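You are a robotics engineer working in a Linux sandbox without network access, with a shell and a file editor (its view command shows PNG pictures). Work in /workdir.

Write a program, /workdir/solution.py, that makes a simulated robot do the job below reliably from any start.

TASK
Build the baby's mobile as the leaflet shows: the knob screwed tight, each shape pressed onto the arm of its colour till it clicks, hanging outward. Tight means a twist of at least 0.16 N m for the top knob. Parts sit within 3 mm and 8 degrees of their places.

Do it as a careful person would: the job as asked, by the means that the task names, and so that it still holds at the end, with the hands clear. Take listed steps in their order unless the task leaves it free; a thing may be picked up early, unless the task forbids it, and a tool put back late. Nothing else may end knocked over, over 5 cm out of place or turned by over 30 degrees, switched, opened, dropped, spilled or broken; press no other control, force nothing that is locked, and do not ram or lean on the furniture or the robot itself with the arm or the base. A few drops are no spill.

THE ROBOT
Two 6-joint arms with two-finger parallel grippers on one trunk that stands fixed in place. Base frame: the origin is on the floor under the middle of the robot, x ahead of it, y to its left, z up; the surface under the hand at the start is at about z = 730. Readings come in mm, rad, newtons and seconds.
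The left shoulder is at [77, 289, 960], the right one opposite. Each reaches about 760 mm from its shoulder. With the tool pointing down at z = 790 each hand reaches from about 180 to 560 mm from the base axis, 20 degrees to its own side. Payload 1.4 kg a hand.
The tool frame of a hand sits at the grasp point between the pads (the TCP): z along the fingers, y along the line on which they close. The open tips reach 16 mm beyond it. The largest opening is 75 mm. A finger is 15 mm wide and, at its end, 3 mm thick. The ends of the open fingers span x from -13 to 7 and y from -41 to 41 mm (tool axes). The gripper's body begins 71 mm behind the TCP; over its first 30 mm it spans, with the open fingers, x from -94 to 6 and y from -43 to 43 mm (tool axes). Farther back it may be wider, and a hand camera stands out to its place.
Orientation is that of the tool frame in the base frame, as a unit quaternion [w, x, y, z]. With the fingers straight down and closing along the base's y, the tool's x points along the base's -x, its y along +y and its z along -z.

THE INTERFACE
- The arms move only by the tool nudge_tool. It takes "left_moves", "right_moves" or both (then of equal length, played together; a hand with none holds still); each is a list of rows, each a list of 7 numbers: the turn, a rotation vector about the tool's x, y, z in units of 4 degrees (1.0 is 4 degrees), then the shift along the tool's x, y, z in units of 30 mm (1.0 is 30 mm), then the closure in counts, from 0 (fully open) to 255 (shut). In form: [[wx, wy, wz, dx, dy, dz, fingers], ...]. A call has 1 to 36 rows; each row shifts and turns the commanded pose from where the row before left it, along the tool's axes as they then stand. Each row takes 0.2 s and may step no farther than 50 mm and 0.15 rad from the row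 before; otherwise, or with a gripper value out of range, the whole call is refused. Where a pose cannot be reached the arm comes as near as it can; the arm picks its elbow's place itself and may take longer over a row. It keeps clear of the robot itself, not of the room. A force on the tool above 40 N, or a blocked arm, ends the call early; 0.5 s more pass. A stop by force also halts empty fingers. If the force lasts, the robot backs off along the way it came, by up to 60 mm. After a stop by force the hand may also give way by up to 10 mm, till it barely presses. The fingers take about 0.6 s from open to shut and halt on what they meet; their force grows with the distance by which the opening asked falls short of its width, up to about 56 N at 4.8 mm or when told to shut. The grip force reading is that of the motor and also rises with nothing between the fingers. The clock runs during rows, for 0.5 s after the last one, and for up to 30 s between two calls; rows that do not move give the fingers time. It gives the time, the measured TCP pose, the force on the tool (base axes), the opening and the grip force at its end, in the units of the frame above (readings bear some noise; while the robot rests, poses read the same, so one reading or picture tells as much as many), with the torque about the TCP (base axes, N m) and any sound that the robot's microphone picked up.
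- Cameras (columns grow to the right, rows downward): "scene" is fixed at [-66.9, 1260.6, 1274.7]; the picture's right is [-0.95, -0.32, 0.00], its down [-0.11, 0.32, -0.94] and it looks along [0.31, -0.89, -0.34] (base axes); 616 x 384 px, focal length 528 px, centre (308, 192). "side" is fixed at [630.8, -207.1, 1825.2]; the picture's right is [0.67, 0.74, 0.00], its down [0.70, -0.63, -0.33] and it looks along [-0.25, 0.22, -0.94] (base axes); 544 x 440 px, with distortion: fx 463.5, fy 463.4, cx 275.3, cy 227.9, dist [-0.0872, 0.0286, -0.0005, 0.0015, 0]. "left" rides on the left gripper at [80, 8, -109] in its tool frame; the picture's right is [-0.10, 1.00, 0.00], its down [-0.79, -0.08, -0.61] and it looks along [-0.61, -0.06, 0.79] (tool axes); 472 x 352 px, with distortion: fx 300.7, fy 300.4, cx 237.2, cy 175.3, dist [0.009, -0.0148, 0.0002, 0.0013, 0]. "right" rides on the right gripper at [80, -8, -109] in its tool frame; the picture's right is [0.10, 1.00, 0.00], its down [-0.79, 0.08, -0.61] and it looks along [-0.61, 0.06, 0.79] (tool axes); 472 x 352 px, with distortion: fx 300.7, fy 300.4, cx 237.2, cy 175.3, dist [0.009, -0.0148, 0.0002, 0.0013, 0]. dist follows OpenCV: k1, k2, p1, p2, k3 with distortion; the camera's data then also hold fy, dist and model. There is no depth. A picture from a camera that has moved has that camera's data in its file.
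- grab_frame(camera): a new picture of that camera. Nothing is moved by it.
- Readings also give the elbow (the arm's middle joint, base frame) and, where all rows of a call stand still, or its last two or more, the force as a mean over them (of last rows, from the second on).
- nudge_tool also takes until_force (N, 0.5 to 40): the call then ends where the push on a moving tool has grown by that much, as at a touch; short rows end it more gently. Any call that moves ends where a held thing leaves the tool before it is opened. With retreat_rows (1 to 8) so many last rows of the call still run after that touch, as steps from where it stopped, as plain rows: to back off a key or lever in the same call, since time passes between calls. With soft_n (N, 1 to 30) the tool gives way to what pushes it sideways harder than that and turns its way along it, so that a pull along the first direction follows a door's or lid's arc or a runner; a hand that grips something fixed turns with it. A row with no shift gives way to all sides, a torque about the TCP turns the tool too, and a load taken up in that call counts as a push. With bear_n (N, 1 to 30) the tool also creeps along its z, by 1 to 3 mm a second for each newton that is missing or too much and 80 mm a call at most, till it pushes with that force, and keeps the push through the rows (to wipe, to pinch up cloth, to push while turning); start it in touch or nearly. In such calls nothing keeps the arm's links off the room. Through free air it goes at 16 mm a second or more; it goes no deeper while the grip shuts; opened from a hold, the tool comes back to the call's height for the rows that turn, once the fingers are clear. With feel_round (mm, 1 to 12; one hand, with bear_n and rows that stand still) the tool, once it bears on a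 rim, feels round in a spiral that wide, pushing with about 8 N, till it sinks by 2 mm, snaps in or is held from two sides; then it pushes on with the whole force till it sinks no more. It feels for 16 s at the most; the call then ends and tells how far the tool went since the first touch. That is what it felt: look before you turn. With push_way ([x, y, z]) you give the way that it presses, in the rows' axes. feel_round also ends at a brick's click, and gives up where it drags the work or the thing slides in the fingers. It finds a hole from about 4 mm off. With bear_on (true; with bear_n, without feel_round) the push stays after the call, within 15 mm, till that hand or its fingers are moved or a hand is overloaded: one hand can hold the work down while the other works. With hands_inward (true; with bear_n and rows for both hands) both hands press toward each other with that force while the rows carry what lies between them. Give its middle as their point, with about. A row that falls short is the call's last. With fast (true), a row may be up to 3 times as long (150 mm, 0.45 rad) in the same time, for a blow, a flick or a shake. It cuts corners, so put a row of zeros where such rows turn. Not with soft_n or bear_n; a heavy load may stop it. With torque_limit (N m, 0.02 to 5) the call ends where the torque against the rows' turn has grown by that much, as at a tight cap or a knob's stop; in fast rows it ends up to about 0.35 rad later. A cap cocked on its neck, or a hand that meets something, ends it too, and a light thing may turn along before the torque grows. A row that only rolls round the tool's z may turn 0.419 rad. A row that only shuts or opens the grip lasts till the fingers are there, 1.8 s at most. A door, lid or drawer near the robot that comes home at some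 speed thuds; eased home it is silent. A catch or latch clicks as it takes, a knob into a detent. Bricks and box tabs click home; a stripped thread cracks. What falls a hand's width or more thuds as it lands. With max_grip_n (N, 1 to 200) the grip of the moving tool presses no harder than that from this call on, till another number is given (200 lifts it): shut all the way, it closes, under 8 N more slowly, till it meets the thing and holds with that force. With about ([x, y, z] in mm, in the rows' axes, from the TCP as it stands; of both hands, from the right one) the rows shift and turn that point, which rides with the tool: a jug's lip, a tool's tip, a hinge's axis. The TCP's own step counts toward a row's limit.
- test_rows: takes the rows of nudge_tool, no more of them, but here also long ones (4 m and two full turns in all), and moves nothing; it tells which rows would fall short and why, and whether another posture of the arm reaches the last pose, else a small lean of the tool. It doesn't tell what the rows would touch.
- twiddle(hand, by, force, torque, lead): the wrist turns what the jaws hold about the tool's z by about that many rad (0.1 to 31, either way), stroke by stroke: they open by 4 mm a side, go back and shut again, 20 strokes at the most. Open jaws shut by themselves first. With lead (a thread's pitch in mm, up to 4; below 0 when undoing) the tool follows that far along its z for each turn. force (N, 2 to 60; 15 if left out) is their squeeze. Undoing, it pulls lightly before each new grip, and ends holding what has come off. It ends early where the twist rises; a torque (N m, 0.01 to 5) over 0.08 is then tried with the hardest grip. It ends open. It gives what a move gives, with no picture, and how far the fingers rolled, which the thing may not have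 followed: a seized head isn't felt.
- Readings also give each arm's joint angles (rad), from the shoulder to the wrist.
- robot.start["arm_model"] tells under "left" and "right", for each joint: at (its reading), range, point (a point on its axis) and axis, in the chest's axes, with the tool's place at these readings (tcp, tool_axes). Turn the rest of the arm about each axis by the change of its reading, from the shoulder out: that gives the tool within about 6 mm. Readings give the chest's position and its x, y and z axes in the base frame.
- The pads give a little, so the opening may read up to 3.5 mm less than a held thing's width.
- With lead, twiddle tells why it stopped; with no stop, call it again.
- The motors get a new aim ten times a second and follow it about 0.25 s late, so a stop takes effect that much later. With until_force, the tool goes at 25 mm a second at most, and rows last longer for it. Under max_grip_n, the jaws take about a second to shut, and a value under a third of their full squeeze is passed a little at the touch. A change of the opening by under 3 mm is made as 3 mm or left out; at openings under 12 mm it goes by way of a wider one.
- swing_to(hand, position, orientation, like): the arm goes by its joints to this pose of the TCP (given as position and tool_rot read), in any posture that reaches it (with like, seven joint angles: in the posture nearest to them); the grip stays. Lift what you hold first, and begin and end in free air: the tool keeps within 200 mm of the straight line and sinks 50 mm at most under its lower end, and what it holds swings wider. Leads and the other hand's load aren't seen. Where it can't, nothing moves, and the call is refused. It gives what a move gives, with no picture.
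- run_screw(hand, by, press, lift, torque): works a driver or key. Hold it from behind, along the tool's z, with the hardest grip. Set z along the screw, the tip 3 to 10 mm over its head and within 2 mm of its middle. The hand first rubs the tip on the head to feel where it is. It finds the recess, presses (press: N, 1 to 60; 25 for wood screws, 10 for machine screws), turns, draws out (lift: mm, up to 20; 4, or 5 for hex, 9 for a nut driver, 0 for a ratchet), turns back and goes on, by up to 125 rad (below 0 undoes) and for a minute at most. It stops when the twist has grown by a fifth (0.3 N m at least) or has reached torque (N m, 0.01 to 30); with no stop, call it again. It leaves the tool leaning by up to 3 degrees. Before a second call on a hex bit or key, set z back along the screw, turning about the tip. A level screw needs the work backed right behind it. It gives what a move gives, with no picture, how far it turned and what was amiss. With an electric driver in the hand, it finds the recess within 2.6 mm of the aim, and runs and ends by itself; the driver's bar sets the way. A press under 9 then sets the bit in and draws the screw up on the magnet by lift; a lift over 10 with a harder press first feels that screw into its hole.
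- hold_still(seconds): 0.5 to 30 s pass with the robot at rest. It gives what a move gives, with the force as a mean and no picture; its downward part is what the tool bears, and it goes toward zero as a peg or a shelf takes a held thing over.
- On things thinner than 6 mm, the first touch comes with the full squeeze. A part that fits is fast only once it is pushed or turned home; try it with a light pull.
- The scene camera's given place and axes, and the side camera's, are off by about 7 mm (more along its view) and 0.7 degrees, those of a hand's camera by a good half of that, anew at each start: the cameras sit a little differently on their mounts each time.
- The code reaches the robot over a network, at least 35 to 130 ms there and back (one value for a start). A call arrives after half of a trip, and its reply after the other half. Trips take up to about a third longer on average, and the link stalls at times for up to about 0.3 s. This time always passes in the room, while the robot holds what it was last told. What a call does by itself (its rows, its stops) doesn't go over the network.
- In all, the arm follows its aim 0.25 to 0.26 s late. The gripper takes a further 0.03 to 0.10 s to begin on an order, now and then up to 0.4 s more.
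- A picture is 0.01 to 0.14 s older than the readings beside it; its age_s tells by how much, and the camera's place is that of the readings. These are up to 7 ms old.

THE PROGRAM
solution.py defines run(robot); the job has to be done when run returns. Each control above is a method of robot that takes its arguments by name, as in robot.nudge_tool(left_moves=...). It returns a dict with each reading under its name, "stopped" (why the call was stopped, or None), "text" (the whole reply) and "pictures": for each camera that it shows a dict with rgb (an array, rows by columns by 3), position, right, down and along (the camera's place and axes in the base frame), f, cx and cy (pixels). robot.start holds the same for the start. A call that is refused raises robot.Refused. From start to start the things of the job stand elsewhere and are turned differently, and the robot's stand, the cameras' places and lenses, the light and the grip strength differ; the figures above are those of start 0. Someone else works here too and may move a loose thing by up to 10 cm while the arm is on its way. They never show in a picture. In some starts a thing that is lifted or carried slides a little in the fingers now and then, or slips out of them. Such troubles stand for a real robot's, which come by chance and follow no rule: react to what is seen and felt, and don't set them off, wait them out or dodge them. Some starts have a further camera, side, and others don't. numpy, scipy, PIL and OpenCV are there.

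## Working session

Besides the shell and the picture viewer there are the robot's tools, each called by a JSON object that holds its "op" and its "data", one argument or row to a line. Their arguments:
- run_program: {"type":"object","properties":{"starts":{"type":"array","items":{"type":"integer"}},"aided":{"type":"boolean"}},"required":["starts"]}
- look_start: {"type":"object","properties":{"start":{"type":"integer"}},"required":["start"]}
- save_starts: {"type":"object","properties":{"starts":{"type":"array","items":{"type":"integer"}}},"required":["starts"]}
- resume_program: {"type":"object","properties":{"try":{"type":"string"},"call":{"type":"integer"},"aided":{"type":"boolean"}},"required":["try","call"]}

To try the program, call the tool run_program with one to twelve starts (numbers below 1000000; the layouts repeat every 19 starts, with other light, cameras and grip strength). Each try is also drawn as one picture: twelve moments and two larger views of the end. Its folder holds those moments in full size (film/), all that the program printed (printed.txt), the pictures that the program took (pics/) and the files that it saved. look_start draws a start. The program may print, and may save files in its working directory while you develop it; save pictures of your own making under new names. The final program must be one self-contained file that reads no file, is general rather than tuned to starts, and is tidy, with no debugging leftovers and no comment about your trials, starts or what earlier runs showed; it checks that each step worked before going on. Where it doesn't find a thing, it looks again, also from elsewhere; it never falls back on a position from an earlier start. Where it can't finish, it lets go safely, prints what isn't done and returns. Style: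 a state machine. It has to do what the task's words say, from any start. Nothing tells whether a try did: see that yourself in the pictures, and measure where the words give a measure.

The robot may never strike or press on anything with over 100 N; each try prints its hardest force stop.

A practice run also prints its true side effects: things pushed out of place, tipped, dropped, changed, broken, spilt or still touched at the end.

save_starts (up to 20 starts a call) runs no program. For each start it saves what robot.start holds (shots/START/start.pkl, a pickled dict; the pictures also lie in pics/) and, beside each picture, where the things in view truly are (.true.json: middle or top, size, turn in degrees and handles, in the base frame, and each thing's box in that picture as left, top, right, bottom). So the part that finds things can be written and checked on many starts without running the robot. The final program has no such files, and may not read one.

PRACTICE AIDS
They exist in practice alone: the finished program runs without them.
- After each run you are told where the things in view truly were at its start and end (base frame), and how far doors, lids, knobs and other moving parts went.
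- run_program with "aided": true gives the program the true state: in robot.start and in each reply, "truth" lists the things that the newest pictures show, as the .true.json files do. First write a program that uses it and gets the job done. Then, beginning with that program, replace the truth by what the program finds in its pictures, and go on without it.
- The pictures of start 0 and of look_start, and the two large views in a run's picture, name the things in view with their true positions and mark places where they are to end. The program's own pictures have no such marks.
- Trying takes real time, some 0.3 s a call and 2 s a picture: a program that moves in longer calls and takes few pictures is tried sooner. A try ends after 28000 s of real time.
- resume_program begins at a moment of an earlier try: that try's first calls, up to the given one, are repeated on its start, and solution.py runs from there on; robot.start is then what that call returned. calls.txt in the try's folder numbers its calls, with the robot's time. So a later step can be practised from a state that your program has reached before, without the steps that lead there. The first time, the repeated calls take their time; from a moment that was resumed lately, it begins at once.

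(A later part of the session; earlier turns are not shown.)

{"op": "run_program", "data": {
  "starts": [1],
  "aided": true
}}

```text
start 1: the program ran to its end; ended at 108 s after 902 calls; force stops 0; side effects: none; picture: runs/044_start1/film.png
truly, at the start (base frame, mm): weighted foot middle [438.0, 8.0, 760.0], turned -85.0 degrees; mobile mast middle [317.0, 2.0, 749.0], turned 95.0 degrees; hub disc middle [568.0, 239.0, 743.0], turned -95.0 degrees; yellow and blue arm middle [470.0, 290.0, 748.0], turned -91.0 degrees; pink and teal arm middle [340.0, 292.0, 748.0], turned -91.0 degrees; orange and purple arm middle [405.0, 291.0, 748.0], turned 89.0 degrees; top knob middle [573.0, 16.0, 751.0], turned 159.0 degrees; yellow hanging star middle [577.0, -229.0, 741.0], turned -11.0 degrees; blue hanging cloud middle [373.0, -383.0, 799.0], turned -1.0 degrees; pink hanging heart middle [286.0, -241.0, 744.0], turned -174.0 degrees; teal hanging fish middle [503.0, -385.0, 800.0], turned -1.0 degrees; orange hanging sun middle [338.0, -460.0, 740.0], turned 141.0 degrees; purple hanging moon middle [445.0, -276.0, 755.0], turned -27.0 degrees; green project board middle [417.0, 1.0, 782.0], turned -91.0 degrees
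truly, at the end (base frame, mm): weighted foot middle [438.0, 8.0, 760.0], turned -85.0 degrees; mobile mast middle [317.0, 2.0, 749.0], turned 95.0 degrees; hub disc middle [568.0, 239.0, 743.0], turned -95.0 degrees; yellow and blue arm middle [470.0, 290.0, 748.0], turned -91.0 degrees; pink and teal arm middle [340.0, 292.0, 748.0], turned -91.0 degrees; orange and purple arm middle [405.0, 291.0, 748.0], turned 89.0 degrees; top knob middle [573.0, 16.0, 751.0], turned 159.0 degrees; yellow hanging star middle [577.0, -229.0, 741.0], turned -11.0 degrees; blue hanging cloud middle [373.0, -383.0, 799.0], turned -1.0 degrees; pink hanging heart middle [286.0, -241.0, 744.0], turned -174.0 degrees; teal hanging fish middle [503.0, -385.0, 800.0], turned -1.0 degrees; orange hanging sun middle [338.0, -460.0, 740.0], turned 141.0 degrees; purple hanging moon middle [445.0, -276.0, 755.0], turned -27.0 degrees
every row is in reach
every row is in reach
every row is in reach
calls 2 clock 7 real 161 cpu 5
```

```bash
cd /workdir; cat > dev/z5.py <<'EOF'
import re
out,am=pickle.load(open('runs/044_start1/tests.pkl','rb'))
print([np.round(j['range'],2).tolist() for j in am['left']['joints']] if 'joints' in am['left'] else am['left'])
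c=Counter()
for side,Q,r in out:
    m=re.search(r'row (\d+): ([^;]*)',r['text']);c[re.sub(r'\d+\.\d+','',m.group(2))[:70] if m else r['text'][:30]]+=1
for k,v in c.most_common(): print(v,k)
print([r for _,_,r in out if 'every' not in r['text']][0])
EOF
dev/r.sh dev/z5.py | cut -c1-900
```

```text
{'at': [0.59254, 0.36408, 0.0, 1.44653, 1.32191, 1.56347, 0.58294], 'range': [[-2.58309, 3.01942], [-1.53589, 2.05949], [0.0, 0.0], [0.03491, 3.05433], [-1.53589, 1.53589], [0.03491, 3.10669], [-2.05949, 2.05949]], 'point': [[60.0, 300.0, -40.9], [76.6, 288.8, 0.0], [76.6, 288.8, 0.0], [154.6, 236.3, 246.7], [363.8, 95.5, 246.8], [397.2, 73.1, 173.1], [364.5, 94.7, 137.5]], 'axis': [[0.0, 0.0, -1.0], [0.5584, 0.8296, 0.0], [0.0, 0.0, 0.0], [0.5584, 0.8296, 0.0], [0.5584, 0.8296, 0.0], [0.8295, -0.5584, 0.009], [-0.0034, 0.0112, 0.9999]], 'slides': [False, False, False, False, False, False, False], 'tcp': [321.0, 93.7, 6.3], 'tool_axes': [[-1.0, 0.0096, -0.0035], [0.0096, 0.9999, -0.0111], [0.0034, -0.0112, -0.9999]]}
469 every row is in reach
431 the arm would meet the robot's body
{'stopped': None, 'text': "right hand would fall short: row 22, 23, 24, 25, 26, 27, 28, 29, 30, 31, 32, 33, 34, 35, 36 (row 22: the arm would meet the robot's body; short by 6.0 mm and 0.035 rad; no clear posture reaches the last pose from here)", 'right hand would fall short': "row 22, 23, 24, 25, 26, 27, 28, 29, 30, 31, 32, 33, 34, 35, 36 (row 22: the arm would meet the robot's body; short by 6.0 mm and 0.035 rad; no clear posture reaches the last pose from here)", 'truth': [{'name': 'weighted foot', 'centre': [438.0, 8.0, 760.0], 'size': [124.0, 124.0, 42.0], 'yaw': -85.0, 'tilt': 0, 'foot_top_z': [739.0, 781.0]}, {'name': 'mobile mast', 'centre': [317.0, 2.0, 749.0], 'size': [20.0, 23.0, 210.0],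 'yaw': 95.0, 'tilt': 90, 'foot_top_z': [739.0, 759.0]}, {'name': 'hub disc', 'centre': [568.0, 239.0, 743.0], 'size': [52.0, 52.0, 8.0], 'yaw': -95.0, 'tilt': 0, 'foot_top_z': [739.0, 747.0]}
```

```bash
cd /workdir; cat > dev/z5.py <<'EOF'
import re
out,am=pickle.load(open('runs/044_start1/tests.pkl','rb'))
def feats(side,q):
    points,axes,tool=arm_chain(side,q);centres,radii=link_balls(points,axes,SIDES[side]);I=inverse(tool)
    sh=np.vstack([centres[:4],points[0]-60*UP]);own=gripper_distance(carried(I,sh),75).min()-SHOULDER_RADIUS
    box=lambda p:norm(np.maximum(np.maximum(STAND[0]-p,p-STAND[1]),0),axis=1)
    corners=carried(tool,gripper_corners(75))
    pole=min((gripper_distance(carried(I,POLE[0]),75)-POLE[1]).min(),(norm(centres[:,None]-POLE[0],axis=2)-POLE[1]-radii[:,None]).min())
    return np.array([own,box(corners).min(),(box(centres)-radii)[1:].min(),pole,q[2]])
bad=[];good=[]
for side,Q,r in out:
    m=re.search(r'row (\d+): ',r['text'])
    if m:
        k=int(m.group(1))-1;bad.append((feats(side,Q[k]),Q[k],tool_pose(side,Q[k])[:3,3],side))
        good+=[feats(side,q) for q in Q[max(8,k-6):k-1]]
    else: good+=[feats(side,q) for q in Q[-3:]]
F=np.array([b[0] for b in bad]);G=np.array(good)
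print('bad with my gap >',[(t,int((F[:,:4].min(1)>t).sum())) for t in (-20,-10,0,8,14,20,30)],len(F))
print('good with my gap <',[(t,int((G[:,:4].min(1)<t).sum())) for t in (-20,-10,0,8,14,20,30)],len(G))
for b in sorted(bad,key=lambda b:-b[0][:4].min())[:26]: print(b[0].round(1),b[1],b[2].round(),b[3][0])
for side,q in (('right',[1.53,-.29,2.87,-.77,2.49,.3]),): print('stall',feats(side,np.array(q)))
EOF
dev/r.sh dev/z5.py | cut -c1-900
```

```text
bad with my gap > [(-20, 312), (-10, 243), (0, 57), (8, 12), (14, 3), (20, 0), (30, 0)] 431
good with my gap < [(-20, 145), (-10, 376), (0, 650), (8, 967), (14, 1237), (20, 1547), (30, 1979)] 3562
[ 32.   17.6  70.  145.3   2.1] [0.79 0.65 2.08 0.99 2.72 0.91] [ 309. -245.  839.] r
[ 47.8  15.3  65.8 144.4   2.2] [0.79 0.56 2.18 0.84 2.77 1.01] [314. 243. 839.] l
[ 44.1  15.2  41.1 233.9   2.4] [-0.68  0.62  2.44  0.21  0.09 -0.1 ] [317. 297. 849.] l
[ 30.7  13.4  49.6 189.1   2.4] [0.59 0.52 2.43 0.56 3.08 0.66] [303. 335. 870.] l
[79.1 13.  99.1 85.7  2.3] [1.23 0.16 2.31 0.2  2.86 0.78] [305. -66. 920.] r
[ 55.3  13.   56.  231.8   2.5] [-0.5   0.9   2.47 -0.24  0.15  0.27] [307. 246. 784.] l
[60.7 12.8 97.3 59.8  2.1] [1.4  0.31 2.07 0.7  3.09 1.65] [277.  -9. 951.] r
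[ 53.8  12.1  20.3 168.6   2.4] [0.89 0.61 2.39 0.13 2.85 0.38] [322. 221. 805.] l
[84.1 12.  81.6 88.6  2.3] [1.25 0.26 2.29 0.03 2.92 0.49] [307. -54. 913.] r
[141.   11.4   8.4 125.8   2.5] [ 0.97  0.78  2.47 -1.18  1.83  1.62] [318. -77. 782.] l
[ 73.9   8.2  88.6 232.7   2.3] [-0.58  0.66  2.27  0.09  2.6  -0.22] [ 203. -568.  784.] r
[ 94.4   8.   55.5 105.    2.4] [ 1.21  0.48  2.4  -1.04  2.37  1.1 ] [ 311. -107.  898.] l
[ 46.    7.9  69.1 233.5   2. ] [-0.65  1.04  2.03  0.87  0.51 -0.43] [280. 296. 762.] l
[ 51.5   7.8  27.6 134.9   2.2] [1.03 0.55 2.18 0.65 2.9  0.78] [ 317. -168.  851.] r
[ 16.6   7.5  85.8 196.5   2.2] [-0.3   0.73  2.23  1.07  0.24 -1.1 ] [ 267. -205.  846.] r
[92.3  7.4 95.7 12.8  2.3] [ 1.56  0.3   2.33 -0.61  2.78  0.89] [206. 107. 931.] r
[ 80.6   7.   92.9 105.8   2.1] [0.86 0.41 2.14 0.81 2.24 1.55] [ 283. -144.  806.] r
[ 55.2   6.5  45.6 222.2   2.7] [ 0.09  0.77  2.69 -0.78  2.58 -0.66] [ 288. -436.  756.] r
[24.1  6.4 95.9 57.5  3. ] [ 1.05 -0.39  2.95 -0.6   0.92 -0.25] [122.  -8. 911.] r
[ 13.4   6.1  97.7 136.6   2.5] [0.63 0.06 2.48 0.91 2.39 1.62] [ 242. -280.  846.] r
[59.   5.8 99.6 57.3  2.5] [ 1.09 -0.09  2.55  0.39  1.92  1.29] [195. -80. 833.] r
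[ 45.9   5.7  63.3 191.2   2.6] [0.45 0.42 2.56 0.14 2.69 0.6 ] [293. 341. 799.] l
[ 41.3   5.6  32.5 234.1   2.1] [-0.71  1.11  2.12  0.85  0.19 -0.37] [296. 290. 790.] l
[31.2  4.9 98.2 60.2  2.5] [ 1.32 -0.07  2.52  0.7   2.86  1.18] [ 250. -157.  914.] r
[64.9  4.7 92.3 32.8  2.1] [1.47 0.31 2.08 0.86 2.98 1.73] [247. -16. 929.] r
[69.4 11.8 95.2  4.4  2. ] [1.6  0.33 2.04 0.95 3.03 1.52] [213.  -2. 943.] r
stall [56.5  25.98 97.6  38.18  2.87]
```

```bash
cd /workdir; cat > dev/z6.py <<'EOF'
import re
from scipy.optimize import minimize
out,am=pickle.load(open('runs/044_start1/tests.pkl','rb'))
bad=[];good=[]
for side,Q,r in out:
    m=re.search(r'row (\d+): ',r['text'])
    if m:
        k=int(m.group(1))-1;bad.append((side,Q[k]));good+=[(side,q) for q in Q[max(8,k-4):k-1]]
    else: good+=[(side,q) for q in Q[-1:]]
box=lambda p,lo=STAND[0],hi=STAND[1]:(lambda d:norm(np.maximum(d,0),axis=-1)+np.minimum(d.max(-1),0))(np.maximum(lo-p,p-hi))
C=gripper_corners(75);groups={'tip':C[:,2]>-5,'finger':(C[:,2]<=-5)&(C[:,2]>-69),'bodyback':(C[:,2]<=-69)&(C[:,0]<-90),'bodyfront':(C[:,2]<=-69)&(np.abs(C[:,0]-7)<1),'cam':(C[:,2]<=-69)&(C[:,0]>30),'motor':C[:,2]<-190}
def feats(side,q):
    points,axes,tool=arm_chain(side,q);centres,radii=link_balls(points,axes,SIDES[side]);I=inverse(tool)
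    sh=np.vstack([centres[:4],points[0]-60*UP]);own=gripper_distance(carried(I,sh),75).min()-SHOULDER_RADIUS
    d=box(carried(tool,C))
    pole=min((gripper_distance(carried(I,POLE[0]),75)-POLE[1]).min(),(norm(centres[:,None]-POLE[0],axis=2)-POLE[1]-radii[:,None]).min())
    return [d[g].min() for g in groups.values()]+[(box(centres)-radii)[1:].min(),own,pole]
F=np.array([feats(*b) for b in bad]);G=np.array([feats(*g) for g in good]);names=list(groups)+['links','own','pole']
for i,n in enumerate(names):
    m=F.argmin(1)==i;print(n,'good min/1%',G[:,i].min().round(),np.percentile(G[:,i],1).round(),'bad where least:',m.sum(),np.sort(F[m,i])[::-1][:8].round())
for s,q,f in [(s,q,f) for (s,q),f in zip(bad,F) if f.min()>6]:
    T=tool_pose(s,q);p=carried(T,C);k=box(p).argmin();print(np.round(f),C[k].round(),p[k].round())
EOF
dev/r.sh dev/z6.py | cut -c1-200
```

```text
tip good min/1% -4.0 9.0 bad where least: 35 [ 0. -1. -1. -2. -2. -3. -3. -3.]
finger good min/1% -7.0 7.0 bad where least: 57 [ 6.  2.  0.  0. -0. -1. -1. -2.]
bodyback good min/1% -2.0 11.0 bad where least: 27 [-4. -4. -5. -5. -5. -6. -7. -7.]
bodyfront good min/1% -11.0 11.0 bad where least: 23 [ 1. -6. -6. -7. -7. -7. -9. -9.]
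cam good min/1% -11.0 4.0 bad where least: 80 [18. 15. 15. 13. 13. 13. 13. 12.]
motor good min/1% 2.0 15.0 bad where least: 5 [ -9. -10. -13. -23. -25.]
links good min/1% -9.0 7.0 bad where least: 52 [ 8.  2.  0.  0. -3. -3. -4. -4.]
own good min/1% -42.0 -32.0 bad where least: 133 [ 2.  1.  0. -2. -4. -5. -6. -6.]
pole good min/1% -35.0 -19.0 bad where least: 19 [  4. -14. -16. -16. -16. -18. -19. -23.]
[146.  97. 127.  60.  11.  21.   8. 141. 126.] [  68.   19. -132.] [176. -48. 821.]
[ 92.  87. 186.  87.   8.  94.  86.  17. 197.] [  84.   19. -112.] [ 169. -304.  865.]
[108.  84. 160.  66.   8.  76.  69.  46. 233.] [  84.   19. -112.] [173. 370. 818.]
[135. 106. 167.  83.  13.  47.  50.  31. 189.] [  84.  -19. -112.] [178. 279. 834.]
[ 42.  51. 164.  67.   6. 126.  96.  24.  58.] [  84.   19. -112.] [ 125. -141.  864.]
[133. 102. 165.  77.  13.  55.  56.  55. 232.] [  84.   19. -112.] [178. 301. 803.]
[ 40.  31. 134.  45.   6. 132.  98.  13. 137.] [  84.  -19. -112.] [ 151. -173.  864.]
[145. 105. 155.  75.  15.  39.  41.  44. 234.] [  68.   19. -132.] [180. 358. 843.]
[ 70.  48. 142.  50.   7. 112.  96.  92.  13.] [  84.  -19. -112.] [ 83.  87. 865.]
[147. 103. 128.  65.   8.  35.  28.  51. 135.] [  68.  -19. -132.] [ 169. -150.  865.]
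[149.  94. 150.  62.  12.  98.  82.  84.  89.] [  68.   19. -132.] [164. -42. 870.]
[104.  75. 177.  75.   8. 136.  89.  74. 233.] [  84.  -19. -112.] [ 171. -456.  864.]
[ 88.  53. 141.  50.   7. 122.  93.  81. 106.] [  84.  -19. -112.] [172. -66. 846.]
[138. 112. 176.  88.  18.  72.  70.  32. 145.] [  84.   19. -112.] [ 183. -182.  838.]
[126.  95. 165.  73.   6.  71.  46.  55. 222.] [  84.   19. -112.] [ 171. -371.  803.]
[149.  95. 122.  53.   8.  73.  55.  94. 105.] [  68.   19. -132.] [165. -92. 866.]
[134.  91. 185.  85.  13. 115.  97.  61.  60.] [  84.  -19. -112.] [162.   5. 871.]
[153. 107. 139.  71.  12.  16.  20.  54. 169.] [  68.   19. -132.] [177. 196. 835.]
[135. 105. 177.  87.  15.  68.  66.  48. 144.] [  84.   19. -112.] [180. 199. 851.]
[150. 104. 178.  80.  13. 121.  99.  79.  86.] [  84.   19. -112.] [177. -46. 864.]
```

```bash
cd /workdir; ./ff 043_start7 556 592; ./ff 043_start9 622 648;  ./ff 043_start9 968 997; ./ff 043_start0 700 716; ./ff 043_start14 920 939; for s in 0 3 9 14; do grep "turned\|stroke" runs/043_start$s/log.txt | grep -v hub| sed "s/  */ /g" | awk '/stroke/{s=$4; t=$NF} /turned/{printf "%s/%s t%s z%s (%d,%d); ", $4,$6,t,$10,substr($12,2),$13}'; echo; done
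```

```text
--- 043_start7 556-592
[557] fit [ 0.31 -0.18 0.1 0.19 0.47 -0.4 ] 0.17 [-0.46 -4.53 14.59] mast [320.97 62.76] [ 0.58 -3.06]
[560] fit [ 0.32 -0.19 0.12 0.16 0.46 -0.33] 0.17 [-1.41 -5.25 9.33] mast [320.9 62.52] [ 0.69 -2.85]
[563] fit [ 0.21 -0.16 0.05 0. 0.31 -0.31] 0.16 [ 3.36 -0.41 2.72] mast [321.26 62.16] [-0.86 -1.62]
[563] == RELEASE fish
[568] seated [ 0.13 0.02 -0.12 -0.11 0.18 -0.28] [-0.76 -1.47]
[568] == CHOOSE fish
[568] == TURN knob
[569] turn (knob): out of the right hand's reach
[569] == RECOVER knob
[571] == CHOOSE knob
[571] == TURN knob
[578] top grip 31.3 58.7
[578] turn (knob): the hand can't turn the mobile from here
[578] == RECOVER knob
[582] == CHOOSE knob
[582] == TURN knob
[590] top grip 31.3 58.9
[590] turn (knob): the hand can't turn the mobile from here
[590] == RECOVER knob
--- 043_start9 622-648
[622] fit [ 0.01 0.09 0.41 -0.13 -0.11 -0.15] 0.15 [-1.78 -2.98 -0.32] mast [312.14 118.87] [-0.14 -1.35]
[622] == RELEASE fish
[627] seated [ 0.1 0.01 0.3 0.01 0.12 -0.01] [-0.23 -1.64]
[627] == CHOOSE fish
[627] == TURN knob
[635] top grip 31.9 52.5
[636] hub stroke -97.5 -100 [-2.07 1.02 0.19] [-0.08, -0.12, -0.35] [-4.19 1.97 0.57]
[640] nudge_tool left hand out of reach, approached as far as the arm can: row 4 (row 4: joint 4 at its end (1 is at the shoulder); short by 5.0 mm and 0.0 rad)
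[640] turn (knob): the left hand was stopped: row 4 (row 4: joint 4 at its end (1 is at the shoulder); short by 5.0 mm and 0.0 rad)
[640] == RECOVER knob
[643] == CHOOSE knob
[643] == PICK sun right cost 1.8 w 18 seat lean 12/72
--- 043_start9 968-997
[969] fit [ 1. 0.23 0.8 -1.12 -0.87 -0.25] 0.18 [-2.31 -5.78 10.9 ] mast [321.26 115.81] [-0.14 0.09]
[972] fit [ 1.02 0.2 0.62 -1.33 -0.94 -0.11] 0.18 [-1.26 -7.14 11.47] mast [321.48 115.81] [-0.38 0.86]
[975] fit [ 3.43 4.28 -1.48 -0.85 -0.08 2.09] 1.27 [-2.12 -1.57 0.4 ] mast [320.19 116.17] [0.82 1.6 ]
[975] == RELEASE sun
[980] seated [ 0.06 -0.2 0.6 -0.58 -0.46 0.26] [ 1.61 -1.52]
[980] == CHOOSE sun
[980] == TURN knob
[981] turn (knob): out of the right hand's reach
[981] == RECOVER knob
[983] == CHOOSE knob
[983] == TURN knob
[991] top grip 31.5 52.9
[992] hub stroke -7.5 -140 [0.09 0.59 2.19] [-0.24, -0.15, -0.24] [0.81 3.71 0.74]
[995] turn (knob): out of the right hand's reach
[995] == RECOVER knob
--- 043_start0 700-716
[705] top grip 31.5 56.7
[706] hub stroke -105.0 -180 [-1.51 -1.08 0.16] [0.03, -0.04, -0.35] [-4.58 -6.01 1.09]
[711] after turn [319.85 45.48 739.13] [0.43 0.12] [354, 41, 760], -153.0, 0 [354, 42, 856], -30.0, 0)
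[711] == TURN knob
[713] nudge_tool right hand out of reach, approached as far as the arm can: row 16 (row 16: joint 4 at its end (1 is at the shoulder); short by 11.0 mm and 0.07 rad)
[713] turn (knob): the right hand was stopped: row 16 (row 16: joint 4 at its end (1 is at the shoulder); short by 11.0 mm and 0.07 rad)
[713] == RECOVER knob
[716] == CHOOSE knob
[716] == PICK moon left cost 5.4 w 6 [408. 389.] lean 47/47
--- 043_start14 920-939
[923] == CHOOSE moon
[923] == CARRY moon
[926] == LAY moon right cost 1.9 w 18 [520. 53.] lean 60/60
[929] down [-0.26 0.01 -0.43 -0. 0. 0. ] [-1.5 -0.6 2.7]
[932] == CHOOSE moon
[932] == TURN knob
[937] nudge_tool stopped in row 8 (left hand): the force on the tool passed its limit at 51 N (the readings are from after the stop); the commanded pose is now the measur
[937] turn (knob): the left hand was stopped: stopped in row 8 (left hand): the force on the tool passed its limit at 51 N (the readings are from after the stop); the com
[937] == RECOVER knob
1/158 t0.08] z-0.11 (0,0); 0/158 t0.08] z-0.01 (0,0); -0/158 t0.09] z0.01 (0,0); -1/158 t0.09] z-0.04 (0,0); 1/158 t0.04] z-0.03 (0,0); 0/158 t0.08] z-0.03 (0,0); 0/158 t0.09] z0.01 (0,0); -0/158 t0.08] z-0. (0,0); 0/158 t0.08] z-0.02 (0,0); 0/158 t0.08] z-0.02 (0,0); -1/158 t0.09] z0.01 (0,0); 1/158 t0.07] z-0.01 (0,0); -0/158 t0.11] z-0. (0,0); 122/158 t0.32] z-0.01 (0,0); 52/75 t] z-0.01 (0,0); 
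3/172 t0.05] z-0.12 (0,0); -0/172 t0.06] z-0.02 (0,0); 0/172 t0.08] z-0.04 (0,0); 0/172 t0.07] z-0. (0,0); -0/172 t0.03] z-0.03 (0,0); 0/172 t0.04] z-0.03 (0,0); -0/180 t0.06] z0. (0,0); 0/180 t0.04] z-0. (0,0); -1/180 t0.07] z0.01 (0,0); 1/180 t0.07] z0. (0,0); -0/180 t0.09] z-0. (0,0); 6/180 t0.43] z-0. (0,0); 51/75 t0.71] z-0.02 (0,0); 
1/150 t0.06] z0.07 (0,0); 1/150 t0.08] z0.05 (0,0); 0/150 t0.08] z0.03 (0,0); -0/150 t0.08] z0.02 (0,0); 0/150 t0.06] z0. (0,0); -0/150 t0.06] z0.03 (0,0); 0/150 t0.07] z0.02 (0,0); -0/150 t0.04] z0.02 (0,0); 0/150 t0.06] z0.02 (0,0); 0/150 t0.07] z0.01 (0,0); -0/150 t] z0.02 (0,0); 0/158 t0.07] z0.02 (0,0); -0/158 t0.08] z0.03 (0,0); 32/158 t0.43] z0.02 (0,0); 38/75 t] z0.02 (0,0); 
3/180 t0.08] z-0.05 (0,0); 0/180 t0.03] z-0.03 (0,0); -0/180 t0.07] z0.02 (0,0); 0/180 t0.05] z-0.02 (0,0); -0/180 t0.08] z-0. (0,0); 0/180 t] z-0.02 (0,0); -1/180 t0.09] z-0. (0,0); -0/188 t0.13] z-0.01 (0,0); 1/188 t0.07] z-0. (0,0); 0/188 t0.09] z-0. (0,0); -0/188 t0.07] z-0. (0,0); 114/188 t0.36] z-0.02 (0,0); 59/75 t0.65] z-0.01 (0,0); 
```

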